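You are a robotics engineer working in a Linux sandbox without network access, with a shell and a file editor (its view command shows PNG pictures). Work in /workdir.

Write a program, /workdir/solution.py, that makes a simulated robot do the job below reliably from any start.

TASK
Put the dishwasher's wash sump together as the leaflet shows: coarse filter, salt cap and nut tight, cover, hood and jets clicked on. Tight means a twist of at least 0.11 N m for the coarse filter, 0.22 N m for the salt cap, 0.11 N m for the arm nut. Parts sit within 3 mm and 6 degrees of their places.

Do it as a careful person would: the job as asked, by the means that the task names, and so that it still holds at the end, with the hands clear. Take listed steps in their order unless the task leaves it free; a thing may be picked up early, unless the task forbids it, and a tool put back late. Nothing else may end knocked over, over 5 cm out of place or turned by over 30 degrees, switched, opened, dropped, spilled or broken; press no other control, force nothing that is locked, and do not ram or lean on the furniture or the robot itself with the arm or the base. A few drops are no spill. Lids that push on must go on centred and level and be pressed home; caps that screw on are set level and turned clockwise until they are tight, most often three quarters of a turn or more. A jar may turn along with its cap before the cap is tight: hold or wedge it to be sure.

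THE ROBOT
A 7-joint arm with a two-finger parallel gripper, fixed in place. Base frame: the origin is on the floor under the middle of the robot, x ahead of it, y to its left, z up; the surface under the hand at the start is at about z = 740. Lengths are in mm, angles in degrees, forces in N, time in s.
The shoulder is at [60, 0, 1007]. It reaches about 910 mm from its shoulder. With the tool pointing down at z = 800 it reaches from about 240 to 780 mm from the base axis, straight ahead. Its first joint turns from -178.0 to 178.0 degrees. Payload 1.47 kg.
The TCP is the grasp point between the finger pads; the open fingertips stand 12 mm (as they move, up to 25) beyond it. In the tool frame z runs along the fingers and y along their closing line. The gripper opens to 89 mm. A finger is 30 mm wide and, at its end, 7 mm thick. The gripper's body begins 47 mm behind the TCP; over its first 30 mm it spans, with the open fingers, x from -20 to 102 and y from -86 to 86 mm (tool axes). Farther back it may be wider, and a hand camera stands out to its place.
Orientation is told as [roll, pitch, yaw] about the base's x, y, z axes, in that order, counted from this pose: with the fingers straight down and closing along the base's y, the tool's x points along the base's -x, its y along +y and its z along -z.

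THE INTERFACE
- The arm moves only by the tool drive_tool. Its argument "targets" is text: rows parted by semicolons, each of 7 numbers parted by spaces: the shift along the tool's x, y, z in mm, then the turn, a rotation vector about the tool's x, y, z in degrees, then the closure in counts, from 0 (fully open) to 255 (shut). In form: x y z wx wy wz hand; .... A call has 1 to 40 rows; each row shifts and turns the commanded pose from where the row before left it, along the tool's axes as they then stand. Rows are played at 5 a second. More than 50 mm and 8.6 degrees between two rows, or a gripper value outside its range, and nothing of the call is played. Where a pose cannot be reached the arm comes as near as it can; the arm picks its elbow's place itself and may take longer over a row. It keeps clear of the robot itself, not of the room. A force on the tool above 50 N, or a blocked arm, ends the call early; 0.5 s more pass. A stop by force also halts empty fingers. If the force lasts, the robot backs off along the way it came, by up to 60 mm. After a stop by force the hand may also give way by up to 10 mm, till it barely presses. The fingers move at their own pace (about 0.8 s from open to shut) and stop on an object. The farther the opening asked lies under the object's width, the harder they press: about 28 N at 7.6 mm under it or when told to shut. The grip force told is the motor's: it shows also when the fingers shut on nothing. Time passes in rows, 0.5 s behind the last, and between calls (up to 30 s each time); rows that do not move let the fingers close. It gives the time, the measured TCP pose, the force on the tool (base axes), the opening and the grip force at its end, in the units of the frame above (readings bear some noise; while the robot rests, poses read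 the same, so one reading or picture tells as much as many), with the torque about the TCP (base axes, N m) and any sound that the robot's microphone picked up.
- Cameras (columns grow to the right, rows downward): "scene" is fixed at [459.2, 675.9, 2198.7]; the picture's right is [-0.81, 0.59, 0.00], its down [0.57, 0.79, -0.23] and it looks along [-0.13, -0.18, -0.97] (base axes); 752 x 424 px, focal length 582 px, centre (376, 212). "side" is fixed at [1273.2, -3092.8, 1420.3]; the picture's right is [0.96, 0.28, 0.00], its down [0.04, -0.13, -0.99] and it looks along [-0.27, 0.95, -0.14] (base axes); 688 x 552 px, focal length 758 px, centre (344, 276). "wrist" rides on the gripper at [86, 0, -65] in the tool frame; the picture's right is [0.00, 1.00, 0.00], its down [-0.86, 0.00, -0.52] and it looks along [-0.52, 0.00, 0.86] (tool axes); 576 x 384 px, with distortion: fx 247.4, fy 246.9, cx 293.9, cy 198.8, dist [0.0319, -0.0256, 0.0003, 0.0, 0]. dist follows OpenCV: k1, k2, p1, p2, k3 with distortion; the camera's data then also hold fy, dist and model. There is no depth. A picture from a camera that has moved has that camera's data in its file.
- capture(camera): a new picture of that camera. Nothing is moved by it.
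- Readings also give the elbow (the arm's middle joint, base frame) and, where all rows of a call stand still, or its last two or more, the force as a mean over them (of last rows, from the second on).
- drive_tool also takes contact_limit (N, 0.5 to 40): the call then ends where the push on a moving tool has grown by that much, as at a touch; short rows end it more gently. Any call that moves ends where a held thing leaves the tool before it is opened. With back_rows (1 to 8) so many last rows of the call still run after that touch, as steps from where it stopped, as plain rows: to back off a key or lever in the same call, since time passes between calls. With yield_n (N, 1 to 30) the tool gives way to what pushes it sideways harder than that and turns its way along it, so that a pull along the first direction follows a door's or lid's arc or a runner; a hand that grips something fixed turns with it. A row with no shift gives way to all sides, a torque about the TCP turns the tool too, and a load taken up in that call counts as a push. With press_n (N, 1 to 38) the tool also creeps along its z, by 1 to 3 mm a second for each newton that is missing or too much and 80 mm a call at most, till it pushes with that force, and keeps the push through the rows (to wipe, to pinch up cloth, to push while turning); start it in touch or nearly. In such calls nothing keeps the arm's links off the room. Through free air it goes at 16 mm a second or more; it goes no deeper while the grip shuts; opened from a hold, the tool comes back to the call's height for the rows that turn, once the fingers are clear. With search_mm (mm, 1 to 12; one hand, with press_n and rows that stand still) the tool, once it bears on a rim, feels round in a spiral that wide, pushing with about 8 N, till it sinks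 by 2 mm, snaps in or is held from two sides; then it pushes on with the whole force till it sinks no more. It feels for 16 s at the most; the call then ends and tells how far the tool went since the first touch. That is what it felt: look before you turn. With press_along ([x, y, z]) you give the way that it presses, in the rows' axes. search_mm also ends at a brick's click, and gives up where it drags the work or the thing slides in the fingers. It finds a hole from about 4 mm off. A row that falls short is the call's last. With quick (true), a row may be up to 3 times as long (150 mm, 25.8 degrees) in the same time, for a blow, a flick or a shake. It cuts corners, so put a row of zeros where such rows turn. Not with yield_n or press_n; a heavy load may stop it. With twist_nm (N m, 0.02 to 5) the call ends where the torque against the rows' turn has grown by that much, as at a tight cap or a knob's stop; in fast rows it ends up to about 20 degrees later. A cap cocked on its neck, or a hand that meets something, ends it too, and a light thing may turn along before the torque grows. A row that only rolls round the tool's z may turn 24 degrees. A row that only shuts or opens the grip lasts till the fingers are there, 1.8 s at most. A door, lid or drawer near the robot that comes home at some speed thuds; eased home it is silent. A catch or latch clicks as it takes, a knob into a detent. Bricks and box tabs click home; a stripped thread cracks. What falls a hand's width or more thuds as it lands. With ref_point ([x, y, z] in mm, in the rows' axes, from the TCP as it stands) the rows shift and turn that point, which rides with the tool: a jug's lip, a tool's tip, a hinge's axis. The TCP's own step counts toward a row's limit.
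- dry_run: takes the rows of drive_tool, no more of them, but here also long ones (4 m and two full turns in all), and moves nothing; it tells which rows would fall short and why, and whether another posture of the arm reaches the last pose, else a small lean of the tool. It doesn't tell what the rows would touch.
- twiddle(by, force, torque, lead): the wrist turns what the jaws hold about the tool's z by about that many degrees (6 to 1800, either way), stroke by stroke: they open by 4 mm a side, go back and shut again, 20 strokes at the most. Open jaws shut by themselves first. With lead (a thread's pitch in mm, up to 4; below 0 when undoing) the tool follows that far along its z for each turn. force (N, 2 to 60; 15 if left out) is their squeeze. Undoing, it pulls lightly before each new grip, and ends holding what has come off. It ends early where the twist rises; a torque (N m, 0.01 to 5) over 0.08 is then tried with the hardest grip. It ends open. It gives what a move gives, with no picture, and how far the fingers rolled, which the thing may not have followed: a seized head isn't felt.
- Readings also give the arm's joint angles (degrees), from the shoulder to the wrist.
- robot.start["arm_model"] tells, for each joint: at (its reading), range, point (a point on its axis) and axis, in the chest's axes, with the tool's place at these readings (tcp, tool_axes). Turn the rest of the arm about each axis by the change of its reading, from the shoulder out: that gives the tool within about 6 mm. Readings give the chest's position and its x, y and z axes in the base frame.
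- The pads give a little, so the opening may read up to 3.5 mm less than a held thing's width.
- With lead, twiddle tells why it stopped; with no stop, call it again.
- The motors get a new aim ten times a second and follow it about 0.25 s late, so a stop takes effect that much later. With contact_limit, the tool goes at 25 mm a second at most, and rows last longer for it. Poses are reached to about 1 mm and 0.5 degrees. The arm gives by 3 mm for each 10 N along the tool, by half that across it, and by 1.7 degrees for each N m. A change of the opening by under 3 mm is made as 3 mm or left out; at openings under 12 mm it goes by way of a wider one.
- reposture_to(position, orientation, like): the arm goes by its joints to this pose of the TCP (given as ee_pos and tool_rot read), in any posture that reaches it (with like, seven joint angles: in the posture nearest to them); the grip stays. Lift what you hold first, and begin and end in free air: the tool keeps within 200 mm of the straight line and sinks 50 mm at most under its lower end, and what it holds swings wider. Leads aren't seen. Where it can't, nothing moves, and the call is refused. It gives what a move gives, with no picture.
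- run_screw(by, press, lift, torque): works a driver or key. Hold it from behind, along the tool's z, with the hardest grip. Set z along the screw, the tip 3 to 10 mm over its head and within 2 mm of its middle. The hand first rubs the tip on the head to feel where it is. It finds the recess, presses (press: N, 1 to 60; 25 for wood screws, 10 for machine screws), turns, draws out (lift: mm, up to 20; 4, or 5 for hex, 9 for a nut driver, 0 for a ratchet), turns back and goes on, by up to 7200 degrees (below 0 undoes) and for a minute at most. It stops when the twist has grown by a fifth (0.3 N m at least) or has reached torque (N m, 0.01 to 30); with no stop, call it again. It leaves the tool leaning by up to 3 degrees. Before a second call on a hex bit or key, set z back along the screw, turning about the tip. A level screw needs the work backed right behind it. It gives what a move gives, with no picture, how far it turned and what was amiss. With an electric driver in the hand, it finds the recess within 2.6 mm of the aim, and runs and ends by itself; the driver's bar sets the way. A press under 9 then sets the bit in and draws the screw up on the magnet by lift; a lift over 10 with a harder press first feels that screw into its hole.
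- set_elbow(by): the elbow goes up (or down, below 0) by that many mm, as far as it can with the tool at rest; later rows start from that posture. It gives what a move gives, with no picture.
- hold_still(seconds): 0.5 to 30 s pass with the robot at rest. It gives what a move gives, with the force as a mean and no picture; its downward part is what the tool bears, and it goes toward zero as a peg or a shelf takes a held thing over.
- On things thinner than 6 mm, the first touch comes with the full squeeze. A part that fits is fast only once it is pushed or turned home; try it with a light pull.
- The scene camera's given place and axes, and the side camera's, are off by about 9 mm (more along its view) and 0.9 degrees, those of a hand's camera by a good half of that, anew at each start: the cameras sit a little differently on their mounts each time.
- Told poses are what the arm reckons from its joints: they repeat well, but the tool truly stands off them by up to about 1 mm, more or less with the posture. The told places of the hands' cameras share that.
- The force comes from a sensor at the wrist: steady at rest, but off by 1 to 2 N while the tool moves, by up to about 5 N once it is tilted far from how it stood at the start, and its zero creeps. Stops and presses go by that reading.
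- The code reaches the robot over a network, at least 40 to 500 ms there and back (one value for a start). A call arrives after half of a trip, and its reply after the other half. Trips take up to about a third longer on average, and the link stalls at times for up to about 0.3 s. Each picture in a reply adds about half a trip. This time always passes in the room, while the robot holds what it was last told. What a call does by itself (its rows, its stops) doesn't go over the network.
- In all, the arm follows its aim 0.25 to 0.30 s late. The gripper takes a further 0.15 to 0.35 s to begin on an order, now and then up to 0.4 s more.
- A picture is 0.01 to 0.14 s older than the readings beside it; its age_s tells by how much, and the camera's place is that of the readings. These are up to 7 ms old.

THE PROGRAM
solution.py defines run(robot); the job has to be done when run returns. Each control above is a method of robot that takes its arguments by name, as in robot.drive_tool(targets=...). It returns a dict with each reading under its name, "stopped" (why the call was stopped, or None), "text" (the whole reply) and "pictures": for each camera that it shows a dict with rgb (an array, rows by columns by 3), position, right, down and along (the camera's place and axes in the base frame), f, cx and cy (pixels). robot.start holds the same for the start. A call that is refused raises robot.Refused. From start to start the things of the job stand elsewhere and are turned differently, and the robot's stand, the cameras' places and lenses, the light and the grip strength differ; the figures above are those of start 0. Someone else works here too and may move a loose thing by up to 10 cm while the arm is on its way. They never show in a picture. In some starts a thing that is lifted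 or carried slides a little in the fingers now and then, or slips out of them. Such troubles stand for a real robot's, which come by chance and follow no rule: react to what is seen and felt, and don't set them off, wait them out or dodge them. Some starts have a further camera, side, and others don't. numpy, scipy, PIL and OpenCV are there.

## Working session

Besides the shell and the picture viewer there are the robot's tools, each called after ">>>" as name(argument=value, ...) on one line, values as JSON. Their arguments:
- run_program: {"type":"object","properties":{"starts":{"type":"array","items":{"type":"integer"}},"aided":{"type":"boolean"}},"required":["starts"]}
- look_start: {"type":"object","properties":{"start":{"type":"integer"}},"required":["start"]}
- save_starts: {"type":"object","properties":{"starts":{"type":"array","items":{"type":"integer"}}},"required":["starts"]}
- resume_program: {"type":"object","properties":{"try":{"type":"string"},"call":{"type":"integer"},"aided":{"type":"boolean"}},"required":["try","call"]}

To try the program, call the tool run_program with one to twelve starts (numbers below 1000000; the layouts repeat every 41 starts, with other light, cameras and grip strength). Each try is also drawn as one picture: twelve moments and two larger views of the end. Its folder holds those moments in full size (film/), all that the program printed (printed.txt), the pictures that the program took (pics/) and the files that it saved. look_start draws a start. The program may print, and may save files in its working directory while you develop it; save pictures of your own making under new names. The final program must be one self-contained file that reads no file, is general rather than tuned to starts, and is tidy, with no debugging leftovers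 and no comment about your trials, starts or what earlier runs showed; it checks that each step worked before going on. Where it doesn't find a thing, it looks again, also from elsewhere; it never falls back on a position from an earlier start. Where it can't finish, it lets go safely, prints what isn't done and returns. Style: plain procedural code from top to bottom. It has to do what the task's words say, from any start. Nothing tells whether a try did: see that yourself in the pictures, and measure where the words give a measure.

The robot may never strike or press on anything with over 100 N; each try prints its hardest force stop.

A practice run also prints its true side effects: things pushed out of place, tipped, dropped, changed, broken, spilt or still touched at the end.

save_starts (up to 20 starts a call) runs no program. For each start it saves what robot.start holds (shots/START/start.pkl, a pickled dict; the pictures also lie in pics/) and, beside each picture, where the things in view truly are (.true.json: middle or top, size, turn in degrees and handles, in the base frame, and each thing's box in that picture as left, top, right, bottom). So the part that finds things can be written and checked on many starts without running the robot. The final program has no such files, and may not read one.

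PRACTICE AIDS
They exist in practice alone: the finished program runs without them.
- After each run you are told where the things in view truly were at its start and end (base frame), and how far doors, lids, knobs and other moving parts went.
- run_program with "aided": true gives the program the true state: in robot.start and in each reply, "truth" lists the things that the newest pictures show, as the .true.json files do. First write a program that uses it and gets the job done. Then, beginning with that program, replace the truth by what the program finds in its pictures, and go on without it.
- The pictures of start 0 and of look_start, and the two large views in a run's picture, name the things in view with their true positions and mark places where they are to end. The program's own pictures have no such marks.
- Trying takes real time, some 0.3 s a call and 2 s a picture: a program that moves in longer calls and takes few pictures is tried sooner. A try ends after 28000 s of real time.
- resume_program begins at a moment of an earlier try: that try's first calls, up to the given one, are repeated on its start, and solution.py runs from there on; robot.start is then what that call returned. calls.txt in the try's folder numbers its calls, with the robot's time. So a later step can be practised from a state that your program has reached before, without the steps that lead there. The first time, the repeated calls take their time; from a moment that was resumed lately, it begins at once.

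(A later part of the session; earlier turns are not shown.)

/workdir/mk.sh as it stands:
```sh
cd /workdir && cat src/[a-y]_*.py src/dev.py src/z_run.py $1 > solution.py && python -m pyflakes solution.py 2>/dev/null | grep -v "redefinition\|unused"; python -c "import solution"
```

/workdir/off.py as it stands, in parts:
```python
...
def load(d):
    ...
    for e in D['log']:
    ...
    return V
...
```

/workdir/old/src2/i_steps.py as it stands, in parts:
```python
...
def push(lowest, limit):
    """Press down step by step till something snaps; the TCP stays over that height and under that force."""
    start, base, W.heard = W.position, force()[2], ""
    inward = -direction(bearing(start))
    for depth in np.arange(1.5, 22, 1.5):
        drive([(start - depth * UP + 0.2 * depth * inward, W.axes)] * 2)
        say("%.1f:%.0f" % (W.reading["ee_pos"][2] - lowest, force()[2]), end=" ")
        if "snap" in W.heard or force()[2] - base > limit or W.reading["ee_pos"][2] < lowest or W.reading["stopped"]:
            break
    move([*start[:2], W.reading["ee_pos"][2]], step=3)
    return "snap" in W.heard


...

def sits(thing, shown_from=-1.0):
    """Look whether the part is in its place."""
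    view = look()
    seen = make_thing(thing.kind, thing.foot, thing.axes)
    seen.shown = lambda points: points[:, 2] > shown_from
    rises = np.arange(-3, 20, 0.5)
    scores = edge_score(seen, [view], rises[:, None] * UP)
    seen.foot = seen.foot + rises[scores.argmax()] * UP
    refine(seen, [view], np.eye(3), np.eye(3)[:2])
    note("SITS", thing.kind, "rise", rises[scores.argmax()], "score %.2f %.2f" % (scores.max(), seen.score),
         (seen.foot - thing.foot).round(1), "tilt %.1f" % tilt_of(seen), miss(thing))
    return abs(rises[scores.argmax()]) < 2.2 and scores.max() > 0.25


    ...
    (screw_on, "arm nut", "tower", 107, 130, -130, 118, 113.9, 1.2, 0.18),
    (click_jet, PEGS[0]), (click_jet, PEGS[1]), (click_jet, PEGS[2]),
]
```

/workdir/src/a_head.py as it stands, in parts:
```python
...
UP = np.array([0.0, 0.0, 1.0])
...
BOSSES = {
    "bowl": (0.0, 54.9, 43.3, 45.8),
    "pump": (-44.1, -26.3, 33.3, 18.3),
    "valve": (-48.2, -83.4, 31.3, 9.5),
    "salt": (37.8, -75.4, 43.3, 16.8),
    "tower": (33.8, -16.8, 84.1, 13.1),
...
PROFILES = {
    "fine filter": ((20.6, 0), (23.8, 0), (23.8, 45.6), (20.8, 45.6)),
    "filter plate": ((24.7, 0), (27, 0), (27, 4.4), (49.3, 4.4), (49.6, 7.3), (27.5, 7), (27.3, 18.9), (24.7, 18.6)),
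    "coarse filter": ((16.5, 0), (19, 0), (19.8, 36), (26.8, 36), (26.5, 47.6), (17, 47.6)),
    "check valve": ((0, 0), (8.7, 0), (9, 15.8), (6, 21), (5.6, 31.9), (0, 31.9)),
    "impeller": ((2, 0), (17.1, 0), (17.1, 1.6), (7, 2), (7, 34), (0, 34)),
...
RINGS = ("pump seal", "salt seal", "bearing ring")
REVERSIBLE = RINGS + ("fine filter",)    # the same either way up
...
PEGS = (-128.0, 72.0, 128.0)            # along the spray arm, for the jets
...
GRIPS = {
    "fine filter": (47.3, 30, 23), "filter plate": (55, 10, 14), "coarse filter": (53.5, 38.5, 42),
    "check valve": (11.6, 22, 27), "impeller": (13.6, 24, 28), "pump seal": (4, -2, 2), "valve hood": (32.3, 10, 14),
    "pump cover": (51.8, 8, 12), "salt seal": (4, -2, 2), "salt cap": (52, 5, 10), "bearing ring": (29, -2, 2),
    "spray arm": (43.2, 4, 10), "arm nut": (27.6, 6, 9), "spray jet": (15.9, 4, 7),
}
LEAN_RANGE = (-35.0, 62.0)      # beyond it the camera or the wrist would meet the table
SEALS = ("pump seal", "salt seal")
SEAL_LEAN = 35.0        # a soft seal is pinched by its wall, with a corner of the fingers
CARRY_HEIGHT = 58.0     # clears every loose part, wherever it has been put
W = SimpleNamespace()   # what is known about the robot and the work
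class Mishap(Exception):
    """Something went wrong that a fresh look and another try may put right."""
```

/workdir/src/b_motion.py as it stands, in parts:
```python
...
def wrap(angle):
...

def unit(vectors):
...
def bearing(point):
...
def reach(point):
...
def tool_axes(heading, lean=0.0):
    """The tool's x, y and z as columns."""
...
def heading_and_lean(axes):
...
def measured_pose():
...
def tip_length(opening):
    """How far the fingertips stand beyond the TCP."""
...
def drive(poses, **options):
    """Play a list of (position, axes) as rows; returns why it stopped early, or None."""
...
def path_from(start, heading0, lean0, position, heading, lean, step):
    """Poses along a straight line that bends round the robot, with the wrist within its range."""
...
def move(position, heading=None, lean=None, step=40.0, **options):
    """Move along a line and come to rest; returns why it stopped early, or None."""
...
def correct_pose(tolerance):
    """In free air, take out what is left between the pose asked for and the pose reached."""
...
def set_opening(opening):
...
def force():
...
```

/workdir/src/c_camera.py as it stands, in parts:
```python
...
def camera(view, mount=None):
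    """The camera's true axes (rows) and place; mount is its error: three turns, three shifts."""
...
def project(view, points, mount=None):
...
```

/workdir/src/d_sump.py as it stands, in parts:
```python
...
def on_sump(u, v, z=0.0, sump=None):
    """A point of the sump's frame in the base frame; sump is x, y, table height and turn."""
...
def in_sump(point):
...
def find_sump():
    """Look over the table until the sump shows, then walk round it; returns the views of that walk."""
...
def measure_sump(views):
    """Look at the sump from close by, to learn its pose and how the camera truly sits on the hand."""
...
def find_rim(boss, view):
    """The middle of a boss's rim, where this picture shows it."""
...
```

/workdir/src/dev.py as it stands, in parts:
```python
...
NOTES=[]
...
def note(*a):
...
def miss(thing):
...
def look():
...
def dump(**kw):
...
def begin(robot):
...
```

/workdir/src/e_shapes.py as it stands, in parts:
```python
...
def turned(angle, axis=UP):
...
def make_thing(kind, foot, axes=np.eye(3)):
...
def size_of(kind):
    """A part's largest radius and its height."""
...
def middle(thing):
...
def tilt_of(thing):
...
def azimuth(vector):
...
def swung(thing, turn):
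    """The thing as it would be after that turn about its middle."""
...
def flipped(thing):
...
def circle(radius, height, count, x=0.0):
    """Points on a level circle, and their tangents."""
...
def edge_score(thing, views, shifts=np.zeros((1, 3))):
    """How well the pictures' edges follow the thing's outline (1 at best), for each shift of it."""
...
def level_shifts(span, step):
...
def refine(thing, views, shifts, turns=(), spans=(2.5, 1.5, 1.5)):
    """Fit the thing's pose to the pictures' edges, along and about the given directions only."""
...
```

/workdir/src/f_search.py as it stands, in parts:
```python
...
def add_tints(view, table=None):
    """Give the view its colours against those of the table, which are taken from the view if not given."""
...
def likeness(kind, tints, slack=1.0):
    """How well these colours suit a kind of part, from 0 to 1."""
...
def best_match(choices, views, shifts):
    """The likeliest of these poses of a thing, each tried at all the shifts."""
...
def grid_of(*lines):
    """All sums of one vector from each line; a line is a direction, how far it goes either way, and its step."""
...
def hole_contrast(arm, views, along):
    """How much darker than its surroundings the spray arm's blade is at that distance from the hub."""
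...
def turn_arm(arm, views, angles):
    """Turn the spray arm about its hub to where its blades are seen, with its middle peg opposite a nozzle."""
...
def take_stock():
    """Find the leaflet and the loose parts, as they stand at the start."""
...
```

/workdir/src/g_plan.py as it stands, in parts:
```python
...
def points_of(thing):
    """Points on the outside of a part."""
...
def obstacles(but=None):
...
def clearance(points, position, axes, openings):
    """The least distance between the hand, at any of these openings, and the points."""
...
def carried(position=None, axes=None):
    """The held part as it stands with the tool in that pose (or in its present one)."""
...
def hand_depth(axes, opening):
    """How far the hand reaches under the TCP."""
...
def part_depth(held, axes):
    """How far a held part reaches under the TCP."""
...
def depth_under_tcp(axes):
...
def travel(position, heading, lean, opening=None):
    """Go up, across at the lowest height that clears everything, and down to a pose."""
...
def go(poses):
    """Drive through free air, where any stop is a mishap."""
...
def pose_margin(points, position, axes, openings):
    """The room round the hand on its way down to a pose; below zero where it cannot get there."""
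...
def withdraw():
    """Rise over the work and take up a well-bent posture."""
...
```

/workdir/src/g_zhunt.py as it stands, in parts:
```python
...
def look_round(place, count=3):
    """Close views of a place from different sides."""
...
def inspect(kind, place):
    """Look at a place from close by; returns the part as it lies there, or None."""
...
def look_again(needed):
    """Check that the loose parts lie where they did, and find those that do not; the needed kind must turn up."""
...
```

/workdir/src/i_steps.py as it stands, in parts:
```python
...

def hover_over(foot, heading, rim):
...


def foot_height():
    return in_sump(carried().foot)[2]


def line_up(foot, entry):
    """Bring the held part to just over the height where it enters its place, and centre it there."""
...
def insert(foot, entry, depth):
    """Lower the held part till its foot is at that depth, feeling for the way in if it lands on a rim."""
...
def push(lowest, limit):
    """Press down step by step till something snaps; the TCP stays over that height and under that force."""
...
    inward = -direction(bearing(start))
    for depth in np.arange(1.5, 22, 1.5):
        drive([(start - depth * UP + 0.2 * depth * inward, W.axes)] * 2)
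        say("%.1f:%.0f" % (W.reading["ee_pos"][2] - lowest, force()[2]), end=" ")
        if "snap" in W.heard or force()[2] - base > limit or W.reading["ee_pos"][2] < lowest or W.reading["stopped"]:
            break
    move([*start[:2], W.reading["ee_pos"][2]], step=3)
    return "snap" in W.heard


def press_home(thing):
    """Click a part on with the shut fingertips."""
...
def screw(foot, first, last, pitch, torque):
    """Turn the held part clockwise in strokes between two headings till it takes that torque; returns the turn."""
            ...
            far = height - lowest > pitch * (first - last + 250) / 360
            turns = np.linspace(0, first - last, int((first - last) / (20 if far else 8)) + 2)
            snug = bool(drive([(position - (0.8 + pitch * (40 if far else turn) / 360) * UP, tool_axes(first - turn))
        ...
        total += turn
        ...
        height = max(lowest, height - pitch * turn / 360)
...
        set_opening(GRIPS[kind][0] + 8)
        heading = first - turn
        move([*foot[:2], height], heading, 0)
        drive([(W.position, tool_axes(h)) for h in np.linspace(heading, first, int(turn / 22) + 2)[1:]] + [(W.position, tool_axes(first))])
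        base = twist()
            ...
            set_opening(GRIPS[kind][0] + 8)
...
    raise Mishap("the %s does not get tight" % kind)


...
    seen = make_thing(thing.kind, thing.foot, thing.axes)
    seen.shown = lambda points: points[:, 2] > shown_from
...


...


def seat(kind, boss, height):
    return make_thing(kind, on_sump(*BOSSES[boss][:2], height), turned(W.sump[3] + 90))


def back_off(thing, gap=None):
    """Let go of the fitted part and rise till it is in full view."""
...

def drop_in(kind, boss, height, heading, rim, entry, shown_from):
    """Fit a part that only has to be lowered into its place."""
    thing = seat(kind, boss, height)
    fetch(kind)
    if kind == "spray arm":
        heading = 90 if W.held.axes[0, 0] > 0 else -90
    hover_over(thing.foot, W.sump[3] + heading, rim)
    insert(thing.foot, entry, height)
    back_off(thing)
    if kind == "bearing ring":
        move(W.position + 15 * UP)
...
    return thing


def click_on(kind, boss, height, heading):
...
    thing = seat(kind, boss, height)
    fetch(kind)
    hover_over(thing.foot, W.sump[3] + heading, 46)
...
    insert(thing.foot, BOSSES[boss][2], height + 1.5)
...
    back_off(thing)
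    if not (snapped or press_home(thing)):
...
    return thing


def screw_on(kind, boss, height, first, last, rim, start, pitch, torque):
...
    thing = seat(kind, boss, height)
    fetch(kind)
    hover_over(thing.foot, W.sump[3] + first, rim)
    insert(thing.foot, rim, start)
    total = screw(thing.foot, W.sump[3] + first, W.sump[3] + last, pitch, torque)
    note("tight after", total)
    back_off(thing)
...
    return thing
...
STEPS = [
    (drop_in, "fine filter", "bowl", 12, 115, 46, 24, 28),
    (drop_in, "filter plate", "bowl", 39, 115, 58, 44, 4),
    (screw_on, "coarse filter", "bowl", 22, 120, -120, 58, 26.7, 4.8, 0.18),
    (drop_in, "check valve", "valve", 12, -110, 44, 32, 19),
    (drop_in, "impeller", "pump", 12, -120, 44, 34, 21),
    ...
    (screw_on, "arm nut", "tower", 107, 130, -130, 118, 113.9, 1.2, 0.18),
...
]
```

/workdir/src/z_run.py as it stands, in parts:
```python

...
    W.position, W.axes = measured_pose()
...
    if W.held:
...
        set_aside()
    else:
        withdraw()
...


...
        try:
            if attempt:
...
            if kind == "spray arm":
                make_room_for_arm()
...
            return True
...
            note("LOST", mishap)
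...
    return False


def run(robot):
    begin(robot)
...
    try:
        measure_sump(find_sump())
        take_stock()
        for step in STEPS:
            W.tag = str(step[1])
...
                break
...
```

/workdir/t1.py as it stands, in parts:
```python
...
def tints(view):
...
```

```bash
cd /workdir/src; cat > h_handle.py <<'E'

# ---------------------------------------------------------------- choosing a grasp

def is_upright(thing):
    return tilt_of(thing) < (45 if thing.kind in SEALS else 7)


def grasp_position(thing, axes):
    """Where the TCP has to be to grip an upright part with the tool at these axes."""
    width, tips, _ = GRIPS[thing.kind]
    point, slant = thing.foot, axes[2, 0]
    inset = min(8.0, 40 * abs(slant))
    if thing.kind in SEALS:
        normal, inset = thing.axes[:, 2], 6.0
        point = point + (size_of(thing.kind)[0] - 2) * unit(axes[:, 1] - (axes[:, 1] @ normal) * normal) + axes[:, 1]
    height = max(point[2] + tips, W.sump[2] + 0.5) + (15 - inset) * abs(slant)
    return np.array([*point[:2], height]) + np.sign(slant) * inset * axes[:, 0] - tip_length(width) * axes[:, 2]


def jaw_gap(thing):
    """The opening with which the fingers go round a part."""
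    if thing.kind in SEALS:
        return GRIPS[thing.kind][0] + 8.5
    return GRIPS[thing.kind][0] + (11 if is_upright(thing) else 15)


def in_tool(thing, position, axes):
    return make_thing(thing.kind, (thing.foot - position) @ axes, axes.T @ thing.axes)


def upright_lean(held):
    """The lean at which a held part is upright."""
    middle_lean = np.mean(LEAN_RANGE)
    return middle_lean + wrap(np.degrees(np.arctan2(held.axes[0, 2], -held.axes[2, 2])) - middle_lean)


def standing_leans(held):
    """Leans at which to put a held part down, the best first: the part nearly upright, and little to fall."""
    ideal, choices = upright_lean(held), []
    for lean in {np.clip(ideal + step, *LEAN_RANGE) for step in np.arange(-126, 127, 7.0)}:
        axes = tool_axes(0, lean)
        fall = max(0.0, hand_depth(axes, GRIPS[held.kind][0]) - part_depth(held, axes))
        choices.append((abs(ideal - lean) / 4 + fall, lean))
    return sorted(choices)


def upright_grasps(thing, leans):
    """Ways to grip a part that stands upright, as (cost, thing, heading, lean, position)."""
    headings = bearing(thing.foot) + np.arange(-150, 151, 10.0)
    if thing.kind == "spray arm":
        headings = azimuth(thing.axes[:, 0]) + np.array([0, 180])
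    now = wrap(heading_and_lean(W.axes)[0] - bearing(W.position))
    return [(abs(wrap(heading - bearing(thing.foot)) - now) / 120 + 6 * (lean != 0) + abs(lean) / 20,
             thing, heading, lean, grasp_position(thing, tool_axes(heading, lean)))
            for lean in ((SEAL_LEAN,) if thing.kind in SEALS else leans) for heading in headings]


def tipped_grasps(thing):
    """Ways to grip a part that has tipped over, such that a change of the lean stands it up or helps to."""
    width, _, height = GRIPS[thing.kind]
    headings = azimuth(thing.axes[:, 0 if thing.kind == "spray arm" else 2]) + np.array([0, 180])
    turns = (0, -12, 12) if 25 < tilt_of(thing) < 155 or thing.kind == "spray arm" else np.arange(-75, 91, 15)
    own, grasps = points_of(thing), []
    for lean in np.linspace(*LEAN_RANGE, 15):
        for heading in headings:
            axes = tool_axes(heading, lean)
            for side, depth in np.stack(np.meshgrid((-11, -6, 0, 6, 11), (3, 6, 10)), -1).reshape(-1, 2):
                offset = np.array([side, 0, tip_length(width) - depth])
                point = thing.foot + height * thing.axes[:, 2]
                position = point - axes @ offset
                if (position[2] - hand_depth(axes, width) > W.sump[2] + 1
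                        and clearance(own, position, axes, [width + 5, width + 15]) > 0):
                    cost = standing_leans(in_tool(thing, position, axes))[0][0] + abs(side) / 6 + (10 - depth) / 3
                    grasps += [(cost + abs(turn) * (0.3 if len(turns) == 3 else 0.02 * np.sin(np.radians(tilt_of(thing))) * 10),
                                thing, heading + turn, lean, point - tool_axes(heading + turn, lean) @ offset)
                               for turn in turns]
    return grasps


def plan_grasp(thing, extra=(), leans=(0, 10, -10, 20, -20, 30, 38, 45)):
    """The best way to grip a part, as (thing, heading, lean, position), or None where there is no room."""
    points = np.concatenate([obstacles(but=thing), *extra])
    points = points[np.linalg.norm(points[:, :2] - thing.foot[:2], axis=1) < 400]
    if is_upright(thing):
        grasps = upright_grasps(thing, leans)
    else:
        grasps = tipped_grasps(thing) + (tipped_grasps(flipped(thing)) if thing.kind in REVERSIBLE else [])
    best = (-np.inf, None)
    for cost, *grasp in sorted(grasps, key=lambda entry: entry[0]):
        if 13 - cost < best[0]:
            break
        _, heading, lean, position = grasp
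        room = pose_margin(points, position, tool_axes(heading, lean), (GRIPS[thing.kind][0], jaw_gap(thing)))
        failures = sum(np.linalg.norm(position - place) < 15 and abs(wrap(heading - way)) < 35 for place, way in W.blocked)
        value = min(room, 9) + 2 * min(room, 2) - cost - 8 * failures
        if room > (-2.6 if thing.kind in RINGS else 0.5) and value > best[0]:
            best = (value, grasp)
    return best[1]


# ---------------------------------------------------------------- picking up and setting down

def sight(thing):
    """Look at an upright part from where the hand is, and set its place right; False if it is not there."""
    view = add_tints(look(), W.table)
    shifts = level_shifts(9, 0.75)
    thing.foot = thing.foot + shifts[edge_score(thing, [view], shifts).argmax()]
    if thing.kind == "spray arm":
        turn_arm(thing, [view], np.arange(-9, 9.1, 1.0))
    else:
        refine(thing, [view], np.eye(3)[:2])
    note("sight", thing.kind, round(thing.score, 2), miss(thing))
    return thing.score > 0.26


def lower(height, limit=3.0, step=1.5):
    """Go gently till the TCP is at that height or something is touched; True at a touch."""
    position, axes = W.position, W.axes
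    stopped = move([*position[:2], height], step=step, contact_limit=limit)
    if stopped:
        W.position, W.axes = np.array([*position[:2], W.position[2]]), axes
    return bool(stopped)


def pick_up(loose):
    """Grip a loose part where it lies, and lift it off."""
    plan = plan_grasp(loose)
    if plan is None:
        raise Mishap("there is no room to grip the " + loose.kind)
    thing, heading, lean, position = plan
    kind, axes, top = thing.kind, tool_axes(heading, lean), points_of(thing)[:, 2].max()
    note("pick", kind, in_sump(thing.foot).round(), "tilt %.0f" % tilt_of(thing), "heading", round(wrap(heading - W.sump[3])), "lean", round(lean))
    hover = max(position[2] + 25, max(W.sump[2] + CARRY_HEIGHT + 3, top + 10) + hand_depth(axes, GRIPS[kind][0]))
    travel([*position[:2], hover], heading, lean, jaw_gap(thing))
    if is_upright(thing):
        if not sight(thing):
            W.loose = [other for other in W.loose if other is not loose]
            raise Mishap("the %s is not where it was" % kind)
        if kind == "spray arm":
            heading += wrap(2 * (azimuth(thing.axes[:, 0]) - heading)) / 2
        position = grasp_position(thing, tool_axes(heading, lean))
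    move([*position[:2], hover], heading, lean)
    correct_pose(0.9)
    W.loose = [other for other in W.loose if other is not loose]
    if not lower(top + hand_depth(axes, GRIPS[kind][0]) + 4, 4, 5):
        lower(position[2], 4, 2.5)
    if W.position[2] > position[2] + (4.2 if kind in RINGS else 3.2):
        W.blocked.append((position, heading))
        raise Mishap("the fingers met something at the " + kind)
    W.grip_width = set_opening(0)
    if abs(W.grip_width - GRIPS[kind][0]) > (2.5 if is_upright(thing) else 4):
        note("width", W.grip_width)
        W.blocked.append((position, heading))
        set_opening(max(jaw_gap(thing), W.grip_width + 6))
        raise Mishap("the fingers missed the " + kind)
    W.held = in_tool(thing, measured_pose()[0], W.axes)
    square_up()
    if lower(W.position[2] + 8, 12, 4):
        let_go(20)
        raise Mishap("the %s does not come free" % kind)


def square_up():
    """The pads centre a part between them and turn it square to them."""
    held = W.held
    if held.kind != "spray arm":
        held = swung(held, Rotation.align_vectors([held.axes[:, 2] * [1, 0, 1]], [held.axes[:, 2]])[0].as_matrix())
    held.foot[1] = 2 - size_of(held.kind)[0] if held.kind in SEALS else 0
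    W.held = held


def check_grip():
    """Look at the held part, and note where it has slid to in the fingers; returns the view."""
    view = add_tints(look(), W.table)
    expected = carried(view.tcp, view.tool)
    x, y, z = view.tool.T
    if expected.kind in SEALS:
        pitches = [swung(expected, turned(pitch, y)) for pitch in (0, -8, 8)]
        seen = best_match(pitches, [view], grid_of((x, 10, 0.75), (z, 10, 0.75)))
        moved = refine(seen, [view], [x, z], np.eye(3)[:2]).score > 0.4
    else:
        shifts = grid_of((x, 7, 0.5), (z, 7, 0.5))
        scores = edge_score(expected, [view], shifts) - 0.035 * np.linalg.norm(shifts, axis=1)
        seen = make_thing(expected.kind, expected.foot + shifts[scores.argmax()], expected.axes)
        seen.score = edge_score(seen, [view])[0]
        moved = seen.score > edge_score(expected, [view])[0] + 0.15
    note("in hand", "%.2f -> %.2f" % (edge_score(expected, [view])[0], seen.score), moved, ((seen.foot - expected.foot) @ view.tool).round(1), "tilt %.0f" % tilt_of(seen), W.reading["width"], miss(expected), miss(seen))
    if moved:
        W.held = in_tool(seen, view.tcp, view.tool)
    return view


def let_go(rise, gap=None):
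    """Open the fingers a little and draw them up off the part."""
    thing, W.held = carried(), None
    set_opening(gap or W.grip_width + 8)
    go(path_from(W.position, *heading_and_lean(W.axes), W.position + rise * UP, *heading_and_lean(W.axes), 12))
    return thing


def tcp_for(foot, axes):
    """Where the TCP has to be for the held part's foot to be there."""
    return foot - axes @ W.held.foot


def free_spot(lean, extra):
    """A pose that puts the held part on the table where the hand can take it from above, or None."""
    kind, heading = W.held.kind, heading_and_lean(W.axes)[0]
    points = np.concatenate([obstacles(), *extra])
    tree = cKDTree(points[:, :2])
    spots = on_sump(*np.mgrid[-160:200:15, -330:300:15].reshape(2, -1))
    room = tree.query(spots[:, :2])[0] - size_of(kind)[0]
    value = np.minimum(room, 50) - np.linalg.norm(spots - W.position, axis=1) / 25
    if abs(lean - upright_lean(W.held)) > 5:
        u, v, _ = in_sump(spots).T
        value += np.minimum(np.minimum(u + 213, 346 - v), 130) / 4
    value[(reach(spots.T) < 280) | (reach(spots.T) > 660) | (room < 12)] = -np.inf
    for spot in spots[np.argsort(-value)[:min(60, np.isfinite(value).sum())]]:
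        for new_heading in sorted(bearing(spot) + np.arange(-150, 151, 15.0), key=lambda h: abs(wrap(h - heading))):
            axes = tool_axes(new_heading, lean)
            position = spot - (axes @ middle(W.held)) * [1, 1, 0] + depth_under_tcp(axes) * UP
            outside = points_of(carried(position, axes))
            if (pose_margin(points, position, axes, [W.grip_width + 11]) > 8 and tree.query(outside[:, :2])[0].min() > 10
                    and in_sump(outside)[:, 0].min() > -205):
                standing = make_thing(kind, spot, turned(new_heading))
                if plan_grasp(standing, extra, leans=(0,)):
                    return position, new_heading
                break
    return None


def set_aside(extra=()):
    """Put the held part on a free spot of the table, as nearly upright as the grip allows; returns it as it lies."""
    kind = W.held.kind
    for _, lean in standing_leans(W.held)[:8]:
        spot = free_spot(lean, extra)
        if spot:
            break
    else:
        raise Mishap("there is no free spot for the " + kind)
    position, heading = spot
    sure = W.was_upright and abs(lean - upright_lean(W.held)) < 5 and kind not in SEALS
    note("set aside", kind, in_sump(position).round(), "heading", round(wrap(heading - W.sump[3])), "lean %.0f of %.0f" % (lean, upright_lean(W.held)))
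    travel(position + CARRY_HEIGHT * UP, heading, lean)
    if not lower(position[2] + 12, 3, 5):
        lower(position[2] - 6)
    thing = let_go(size_of(kind)[1] + 10, W.grip_width + 11)
    if sure or kind == "spray arm":
        thing = make_thing(kind, [*thing.foot[:2], W.sump[2]], turned(azimuth(thing.axes[:, 0])))
    else:
        thing = inspect(kind, np.array([*middle(thing)[:2], W.sump[2] + size_of(kind)[1] / 2]))
    if thing is None:
        raise Mishap("the %s did not stay where it was put" % kind)
    W.loose.append(thing)
    return thing


def take(thing):
    """Pick a part up, by way of the table till it is upright in a straight grip."""
    for _ in range(6):
        W.was_upright = tilt_of(thing) < 10
        pick_up(thing)
        if W.was_upright and (thing.kind in SEALS or abs(upright_lean(W.held)) < 2):
            return
        thing = set_aside()
    raise Mishap("the %s does not stand up" % thing.kind)


def fetch(kind):
    """Take a part of this kind into the hand; one that lies tipped over goes first, before it gets in the way."""
    if not any(thing.kind == kind for thing in W.loose):
        look_again(kind)
    take(max((thing for thing in W.loose if thing.kind == kind), key=tilt_of))
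E
python - <<'E'
def sub(f,a,b,n=1):
    s=open(f).read(); assert a in s,(f,a); open(f,'w').write(s.replace(a,b,n))
def cut(f,a,b,new):
    s=open(f).read(); i=s.index(a); j=s.index(b,i) if b else len(s); open(f,'w').write(s[:i]+new+s[j:])
f='i_steps.py'
cut(f,'def hover_over','def foot_height','''def hover_over(foot, heading, rim):
    """Carry the held part to just over its place, clear of a rim at that height; returns the view from there."""
    lean = np.clip(upright_lean(W.held), SEAL_LEAN - 12, SEAL_LEAN + 12) if W.held.kind in SEALS else 0.0
    travel(tcp_for(np.array([*foot[:2], W.sump[2] + rim + 14]), tool_axes(heading, lean)), heading, lean)
    return check_grip()


''')
sub(f,'''    start, base, W.heard = W.position, force()[2], ""
''','''    start, base = W.position, force()[2]
''')
sub(f,'''        set_opening(GRIPS[kind][0] + 8)
        heading = first - turn''','''        held, W.held = W.held, None
        set_opening(GRIPS[kind][0] + 8)
        heading = first - turn''')
sub(f,'''            raise Mishap("the %s came off its thread" % kind)
''','''            set_opening(GRIPS[kind][0] + 8)
            raise Mishap("the %s came off its thread" % kind)
        W.held = held
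''')
cut(f,'def sits(','def seat(','''def shows_in_place(thing, view, shown_from):
    """Whether the part shows in its place, rather than higher or not at all."""
    seen = make_thing(thing.kind, thing.foot, thing.axes)
    seen.shown = lambda points: points[:, 2] > shown_from
    shifts = grid_of((np.eye(3)[0], 0.7, 0.7), (np.eye(3)[1], 0.7, 0.7), (UP, 12, 0.5)) + 9 * UP
    scores = edge_score(seen, [view], shifts)
    low = shifts[:, 2] < 2.6
    note("SITS", thing.kind, "score %.2f against %.2f" % (scores[low].max(), scores[~low].max()), miss(thing))
    return scores[low].max() > max(0.22, scores[~low].max())


def confirm(thing, shown_from=-1.0):
    """Make sure that a part sits in its place, if need be by looks from other sides."""
    if not shows_in_place(thing, look(), shown_from):
        if sum(shows_in_place(thing, view, shown_from) for view in look_round(middle(thing))) < 2:
            raise Mishap("the %s does not sit in its place" % thing.kind)


''')
cut(f,'def drop_in(','STEPS =','''def drop_in(kind, boss, height, heading, rim, entry, shown_from):
    """Fit a part that only has to be lowered into its place."""
    thing = seat(kind, boss, height)
    fetch(kind)
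    if kind == "spray arm":
        heading = 90 if W.held.axes[0, 0] > 0 else -90
    hover_over(thing.foot, W.sump[3] + heading, rim)
    insert(thing.foot, entry, height)
    back_off(thing)
    if kind == "bearing ring":
        move(W.position + 15 * UP)
    confirm(thing, shown_from)
    return thing


def click_on(kind, boss, height, heading):
    """Fit a part that is pushed on till it snaps."""
    thing = seat(kind, boss, height)
    fetch(kind)
    hover_over(thing.foot, W.sump[3] + heading, 46)
    W.heard = ""
    insert(thing.foot, BOSSES[boss][2], height + 1.5)
    snapped = "snap" in W.heard or push(W.position[2] - 3.5, 27)
    back_off(thing)
    if not (snapped or press_home(thing)):
        raise Mishap("the %s does not click on" % kind)
    confirm(thing)
    return thing


def screw_on(kind, boss, height, first, last, rim, start, pitch, torque):
    """Fit a part that is set on its thread and turned tight."""
    thing = seat(kind, boss, height)
    fetch(kind)
    hover_over(thing.foot, W.sump[3] + first, rim)
    insert(thing.foot, rim, start)
    total = screw(thing.foot, W.sump[3] + first, W.sump[3] + last, pitch, torque)
    note("tight after", total)
    back_off(thing)
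    confirm(thing, 30 if kind == "coarse filter" else -1)
    return thing


def seal_lies(thing):
    """Look whether all of a seal that shows is down on its seat."""
    view = add_tints(look(), W.table)
    rubber = (likeness(thing.kind, view.tints[..., :3], 1.3) > 0.3) & (view.clear > 0)
    radius = size_of(thing.kind)[0] - 2
    scale = view.focal[0] / np.linalg.norm(camera(view)[1] - thing.foot)
    around, seated = np.zeros((2, *rubber.shape), np.uint8)
    outside = np.concatenate([circle(radius + 14, z, 24)[0] for z in (-8, 28)])
    cv2.fillConvexPoly(around, cv2.convexHull(np.round(project(view, thing.foot + outside)).astype(np.int32)), 1)
    ring = np.round(project(view, thing.foot + circle(radius, 1.8, 48)[0])).astype(np.int32)
    cv2.polylines(seated, [ring], True, 1, int(9 * scale))
    down, astray = (rubber & (seated > 0)).sum() / scale ** 2, (rubber & (around > seated)).sum() / scale ** 2
    note("SEAL down %.0f astray %.0f" % (down, astray), miss(thing))
    return down > 120 and astray < 0.2 * down


def centre_seal(thing, boss):
    """Bring the held seal down over its boss, till the picture shows it centred with a finger on the rim."""
    rim = BOSSES[boss][2]
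    line_up(thing.foot, rim + 6)
    top = W.position[2]
    lower(top - 14, 3)
    low = W.position[2] + 0.7
    for _ in range(6):
        move([*W.position[:2], low + 5], step=5)
        move([*W.position[:2], low], step=2.5)
        error = (find_rim(boss, check_grip()) - carried().foot) * [1, 1, 0]
        note("seal off by", error.round(2), "down %.1f" % (top - low))
        if np.linalg.norm(error) < 0.35:
            return
        move([*W.position[:2], low + 3], step=3)
        move(W.position + 0.8 * error)


def comb(thing, boss):
    """Wipe a seal that hangs on the rim outward with a finger on either side, and push it down."""
    gap = 2 * PROFILES[thing.kind][0][0] + 2
    rim = W.sump[2] + BOSSES[boss][2] + tip_length(gap - 10)
    set_opening(gap - 10)
    correct_pose(0.4)
    lower(rim + 10, 3, 4)
    lower(rim - 2, 3)
    note("comb at", W.position[2] - rim)
    set_opening(gap)
    lower(thing.foot[2] + 3.6 + tip_length(gap), 6)
    note("comb", W.position[2] - thing.foot[2] - 3.6 - tip_length(gap))
    move([*thing.foot[:2], rim + 30], step=12)


def seal_is_on(thing, boss, helping):
    """Look from two sides whether a seal lies on its seat, helping it down if it does not."""
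    for heading in (-125, -50) if boss == "salt" else (-125, 140):
        travel([*thing.foot[:2], W.sump[2] + BOSSES[boss][2] + 54], W.sump[3] + heading, 0, 60)
        if seal_lies(thing):
            return True
        if helping:
            comb(thing, boss)
            if seal_lies(thing):
                return True
    return False


def lay_seal(kind, boss, height):
    """Let a soft seal fall round its boss."""
    thing = seat(kind, boss, height)
    fallen = [other for other in W.loose if other.kind == kind and np.linalg.norm(other.foot[:2] - thing.foot[:2]) < 4]
    if fallen and seal_is_on(thing, boss, True):
        W.loose = [other for other in W.loose if other.kind != kind]
        return thing
    fetch(kind)
    points, over = obstacles(), on_sump(*BOSSES[boss][:3]) + 14 * UP
    now = heading_and_lean(W.axes)[0]

    def merit(heading):
        axes = tool_axes(heading, SEAL_LEAN)
        return min(pose_margin(points, tcp_for(over, axes), axes, [12]), 9) - abs(wrap(heading - now)) / 120

    hover_over(thing.foot, max(bearing(over) + np.arange(-150, 151, 10.0), key=merit), 46)
    centre_seal(thing, boss)
    let_go(25, 11)
    if not seal_is_on(thing, boss, True):
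        raise Mishap("the %s does not lie on its seat" % kind)
    return thing


def fitted_arm():
    return next(thing for thing in W.fitted if thing.kind == "spray arm")


def measure_arm(view):
    """See how far the spray arm has turned on its tower."""
    arm = fitted_arm()
    choices = [make_thing(arm.kind, arm.foot, turned(angle) @ arm.axes) for angle in np.arange(-30, 30.1, 0.5)]
    best = refine(max(choices, key=lambda choice: edge_score(choice, [view])[0]), [view], [], [UP])
    arm.axes = best.axes
    note("arm yaw", round(azimuth(arm.axes[:, 0]) - W.sump[3], 1), round(best.score, 2), miss(arm))


def click_jet(kind, peg):
    """Push a jet on to a peg of the spray arm."""
    arm = fitted_arm()
    fetch(kind)
    measure_arm(hover_over(arm.foot + peg * arm.axes[:, 0], W.sump[3] + (-90 if peg > 0 else 90), 125))
    thing = make_thing(kind, arm.foot + peg * arm.axes[:, 0] + 16 * UP)
    W.heard = ""
    insert(thing.foot, 112, 105)
    if "snap" not in W.heard and not push(W.position[2] - 12, 21) and not lower(W.position[2] + 14, 5):
        raise Mishap("a jet does not click on")
    back_off(thing)
    return thing


def make_room_for_arm():
    """Move the nut and the jets that the fitted arm would keep the hand from."""
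    arm = [points_of(seat("spray arm", "tower", 88))]
    for thing in [thing for thing in W.loose if thing.kind in ("arm nut", "spray jet")]:
        if not is_upright(thing) or plan_grasp(thing, arm, leans=(0,)) is None:
            W.was_upright = is_upright(thing)
            pick_up(thing)
            set_aside(arm)


''')
sub(f,'(click_jet, PEGS[0]), (click_jet, PEGS[1]), (click_jet, PEGS[2]),','''(click_jet, "spray jet", PEGS[0]),
    (click_jet, "spray jet", PEGS[1]),
    (click_jet, "spray jet", PEGS[2]),''')
open('z_run.py','w').write('''

def recover(kind):
    """After a mishap: get the hand free and look where the parts are."""
    W.position, W.axes = measured_pose()
    drive(6 * [(W.position, W.axes)])
    if W.position[2] < W.sump[2] + 170:
        lower(W.position[2] + 30, 15, 5)
    if W.held:
        W.was_upright = False
        set_aside()
    else:
        withdraw()
        look_again(kind)


def carry_out(fit, kind, *details):
    """Do one step of the leaflet, with further tries after mishaps; returns whether it got done."""
    for attempt in range(6):
        try:
            if attempt:
                recover(kind)
            if kind == "spray arm":
                make_room_for_arm()
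            W.fitted.append(fit(kind, *details))
            return True
        except (Mishap, W.robot.Refused) as mishap:
            note("LOST", mishap)
            if "not found" in str(mishap): break
    return False


def run(robot):
    begin(robot)
    W.held, W.heard, W.loose, W.fitted, W.blocked, W.rest, W.leaflet = None, "", [], [], [], np.zeros((0, 3)), (140, 20, 0)
    try:
        measure_sump(find_sump())
        take_stock()
        for step in STEPS:
            W.tag = str(step[1])
            if not carry_out(*step):
                note("FAILED", step[1])
                break
        withdraw()
        look()
    except Mishap as failure:
        note("FAILED", failure)
    finally:
        dump()
''')
E
cd ..; sh mk.sh; cat > x2.py <<'E'
from off import *
import off
out=[]
for s in (0,1,2,4,5,7,8,9,10,11,12,13):
    V=load('runs/026_start%d'%s); L=[add_tints(v) for v in V if 'look_down' in v.tag][:6]
    W.table=np.median([v.table for v in L],axis=0); W.reading=dict(width=4,clock=0)
    line=''
    for v in V:
        off.look=lambda: v; W.truth=v.truth
        if v.tag=='spray arm sight':
            a=[t for t in v.state['loose'] if t.kind=='spray arm'][0]; a=make_thing(a.kind,a.foot,a.axes)
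            line+=' holes %.2f %.2f'%(hole_contrast(a,L,-72),hole_contrast(a,L,72)); sight(a); line+=' close %.2f %.2f %s'%(hole_contrast(a,[v],-72),hole_contrast(a,[v],72),miss(a)[-5:])
        if 'seal sits' in v.tag and v.tool[2,0]<0.1:
            k=v.tag[:9]; seal_lies(seat(k,k[:4],22 if k[0]=='p' else 26)); line+=' | '+NOTES[-1].strip()[9:].split('TRUE')[0]+NOTES[-1].strip()[-3:]
        if 'check_grip' in v.tag and 'seal' not in v.tag:
            W.held=v.state['held']; check_grip()
            if 'True' in NOTES[-1]: out.append('%d %s %s'%(s,v.tag[:10],NOTES[-1].strip()[12:]))
    print(s,line)
print('\n'.join(out))
E
python x2.py
```

```text
0  | down 141 astray 184 t22 holes 0.32 0.31 close 0.61 -0.05 0 y91
1  | down 298 astray 0  t0 holes 0.43 0.41 close 1.03 0.96 0 y93
2  | down 113 astray 145 t26 holes 0.43 0.40 close 0.78 -0.03 0 y91
4  holes 0.42 0.28 close nan nan 0 y85 holes 0.42 0.28 close 0.94 0.83 0 y85
5  | down 303 astray 0  t0 | down 140 astray 0  t0 holes 0.41 0.42 close 0.60 -0.04 0 y90
7  | down 152 astray 0  t0 holes 0.43 0.24 close 0.68 -0.03 0 y92
8  | down 168 astray 0  t0 holes 0.39 0.36 close 0.59 -0.06 0 y93
9  | down 312 astray 0  t0 | down 180 astray 224 t16 holes 0.31 0.25 close 0.45 -0.01 0 y85
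10  | down 202 astray 0  t0 holes 0.44 0.41 close 0.57 -0.07 0 y85
11  | down 146 astray 252 t16 holes 0.45 0.30 close nan nan 0 y95 holes 0.45 0.30 close 0.93 0.89 0 y95
12  | down 300 astray 0  t0 holes 0.25 0.26 close nan nan 0 y97 holes 0.25 0.26 close 0.89 0.73 0 y97
13  | down 356 astray 0  t0 holes 0.52 0.45 close 0.70 -0.11 0 y90
0 coarse fil 0.25 -> 0.41 True [-0.5 -0.  -0.5] tilt 0 4 TRUE[0.3 0.6 0.9] t0 TRUE[-0.2  0.8  0.4] t0
0 pump cover 0.08 -> 0.50 True [-1.5 -0.  -1. ] tilt 0 4 TRUE[ 0.  -0.1  1.7] t0 TRUE[ 0.3 -1.5  0.7] t0
0 arm nut ch 0.28 -> 0.47 True [-1.  -0.  -0.5] tilt 0 4 TRUE[ 0.2 -0.2  0.1] t0 TRUE[-0.8 -0.2 -0.4] t0
1 filter pla 0.41 -> 0.58 True [-1.   0.  -0.5] tilt 0 4 TRUE[ 1.8 -0.6  0.7] t0 TRUE[ 0.8 -0.3  0.2] t0
1 -128.0 che 0.14 -> 0.34 True [ 0.5 -0.   0.5] tilt 0 4 TRUE[-0.3  0.1  0.5] t0 TRUE[ 0.1 -0.3  1. ] t0
2 arm nut ch 0.19 -> 0.42 True [ 0.5 -0.   0.5] tilt 0 4 TRUE[ 0.4 -0.7 -0.8] t0 TRUE[ 0.9 -0.7 -0.3] t0
2 72.0 check 0.13 -> 0.49 True [-1.  -0.  -0.5] tilt 0 4 TRUE[-0.   0.4 -0.2] t0 TRUE[ 0.7 -0.3 -0.7] t0
2 128.0 chec 0.24 -> 0.48 True [0.5 0.  0.5] tilt 0 4 TRUE[ 0.5 -1.6 -0.7] t0 TRUE[ 0.1 -1.2 -0.2] t0
4 salt cap c 0.27 -> 0.54 True [-1.  0. -1.] tilt 0 4 TRUE[-0.9 -0.4  0.7] t0 TRUE[ 0.1 -0.4 -0.3] t0
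4 arm nut ch 0.25 -> 0.45 True [0.5 0.  0.5] tilt 0 4 TRUE[-1.4  0.1  0.1] t0 TRUE[-0.9  0.1  0.6] t0
5 check valv 0.12 -> 0.37 True [-1.   0.  -0.5] tilt 0 4 TRUE[ 0.2  0.4 -0.1] t1 TRUE[ 0.6 -0.5 -0.6] t1
5 -128.0 che 0.19 -> 0.38 True [ 0.5 -0.   0.5] tilt 0 4 TRUE[ 1.5 -1.2 -0.2] t0 TRUE[ 1.9 -1.6  0.3] t0
5 72.0 check -0.01 -> 0.50 True [-1.  0. -1.] tilt 0 4 TRUE[-0.2  0.7  0.3] t0 TRUE[ 0.5  0.  -0.7] t0
7 72.0 check 0.13 -> 0.53 True [-1.  -0.  -0.5] tilt 0 4 TRUE[-0.2  0.7  0.1] t0 TRUE[ 0.5 -0.  -0.4] t0
9 128.0 chec 0.10 -> 0.43 True [-0.5 -0.  -0.5] tilt 0 4 TRUE[-1.1  0.7 -0.6] t0 TRUE[-0.8  0.4 -1.1] t0
10 72.0 check 0.24 -> 0.49 True [0.5 0.  0.5] tilt 0 4 TRUE[-0.1 -0.1  0.1] t0 TRUE[-0.5  0.2  0.6] t0
11 salt cap c 0.09 -> 0.51 True [-0.5  0.  -2.5] tilt 0 4 TRUE[ 0.7 -0.2  4. ] t0 TRUE[ 1.2 -0.2  1.5] t0
11 72.0 check 0.12 -> 0.57 True [-1.   0.  -0.5] tilt 0 4 TRUE[-0.7  0.4  0.5] t0 TRUE[-0.  -0.3  0. ] t0
13 filter pla 0.31 -> 0.54 True [-1.  -0.  -0.5] tilt 0 4 TRUE[ 2.9 -1.2 -0.1] t0 TRUE[ 2.  -0.8 -0.6] t0
13 72.0 check 0.40 -> 0.56 True [0.5 0.  0.5] tilt 0 4 TRUE[0.1 0.5 0.2] t0 TRUE[-0.3  0.9  0.7] t0
```

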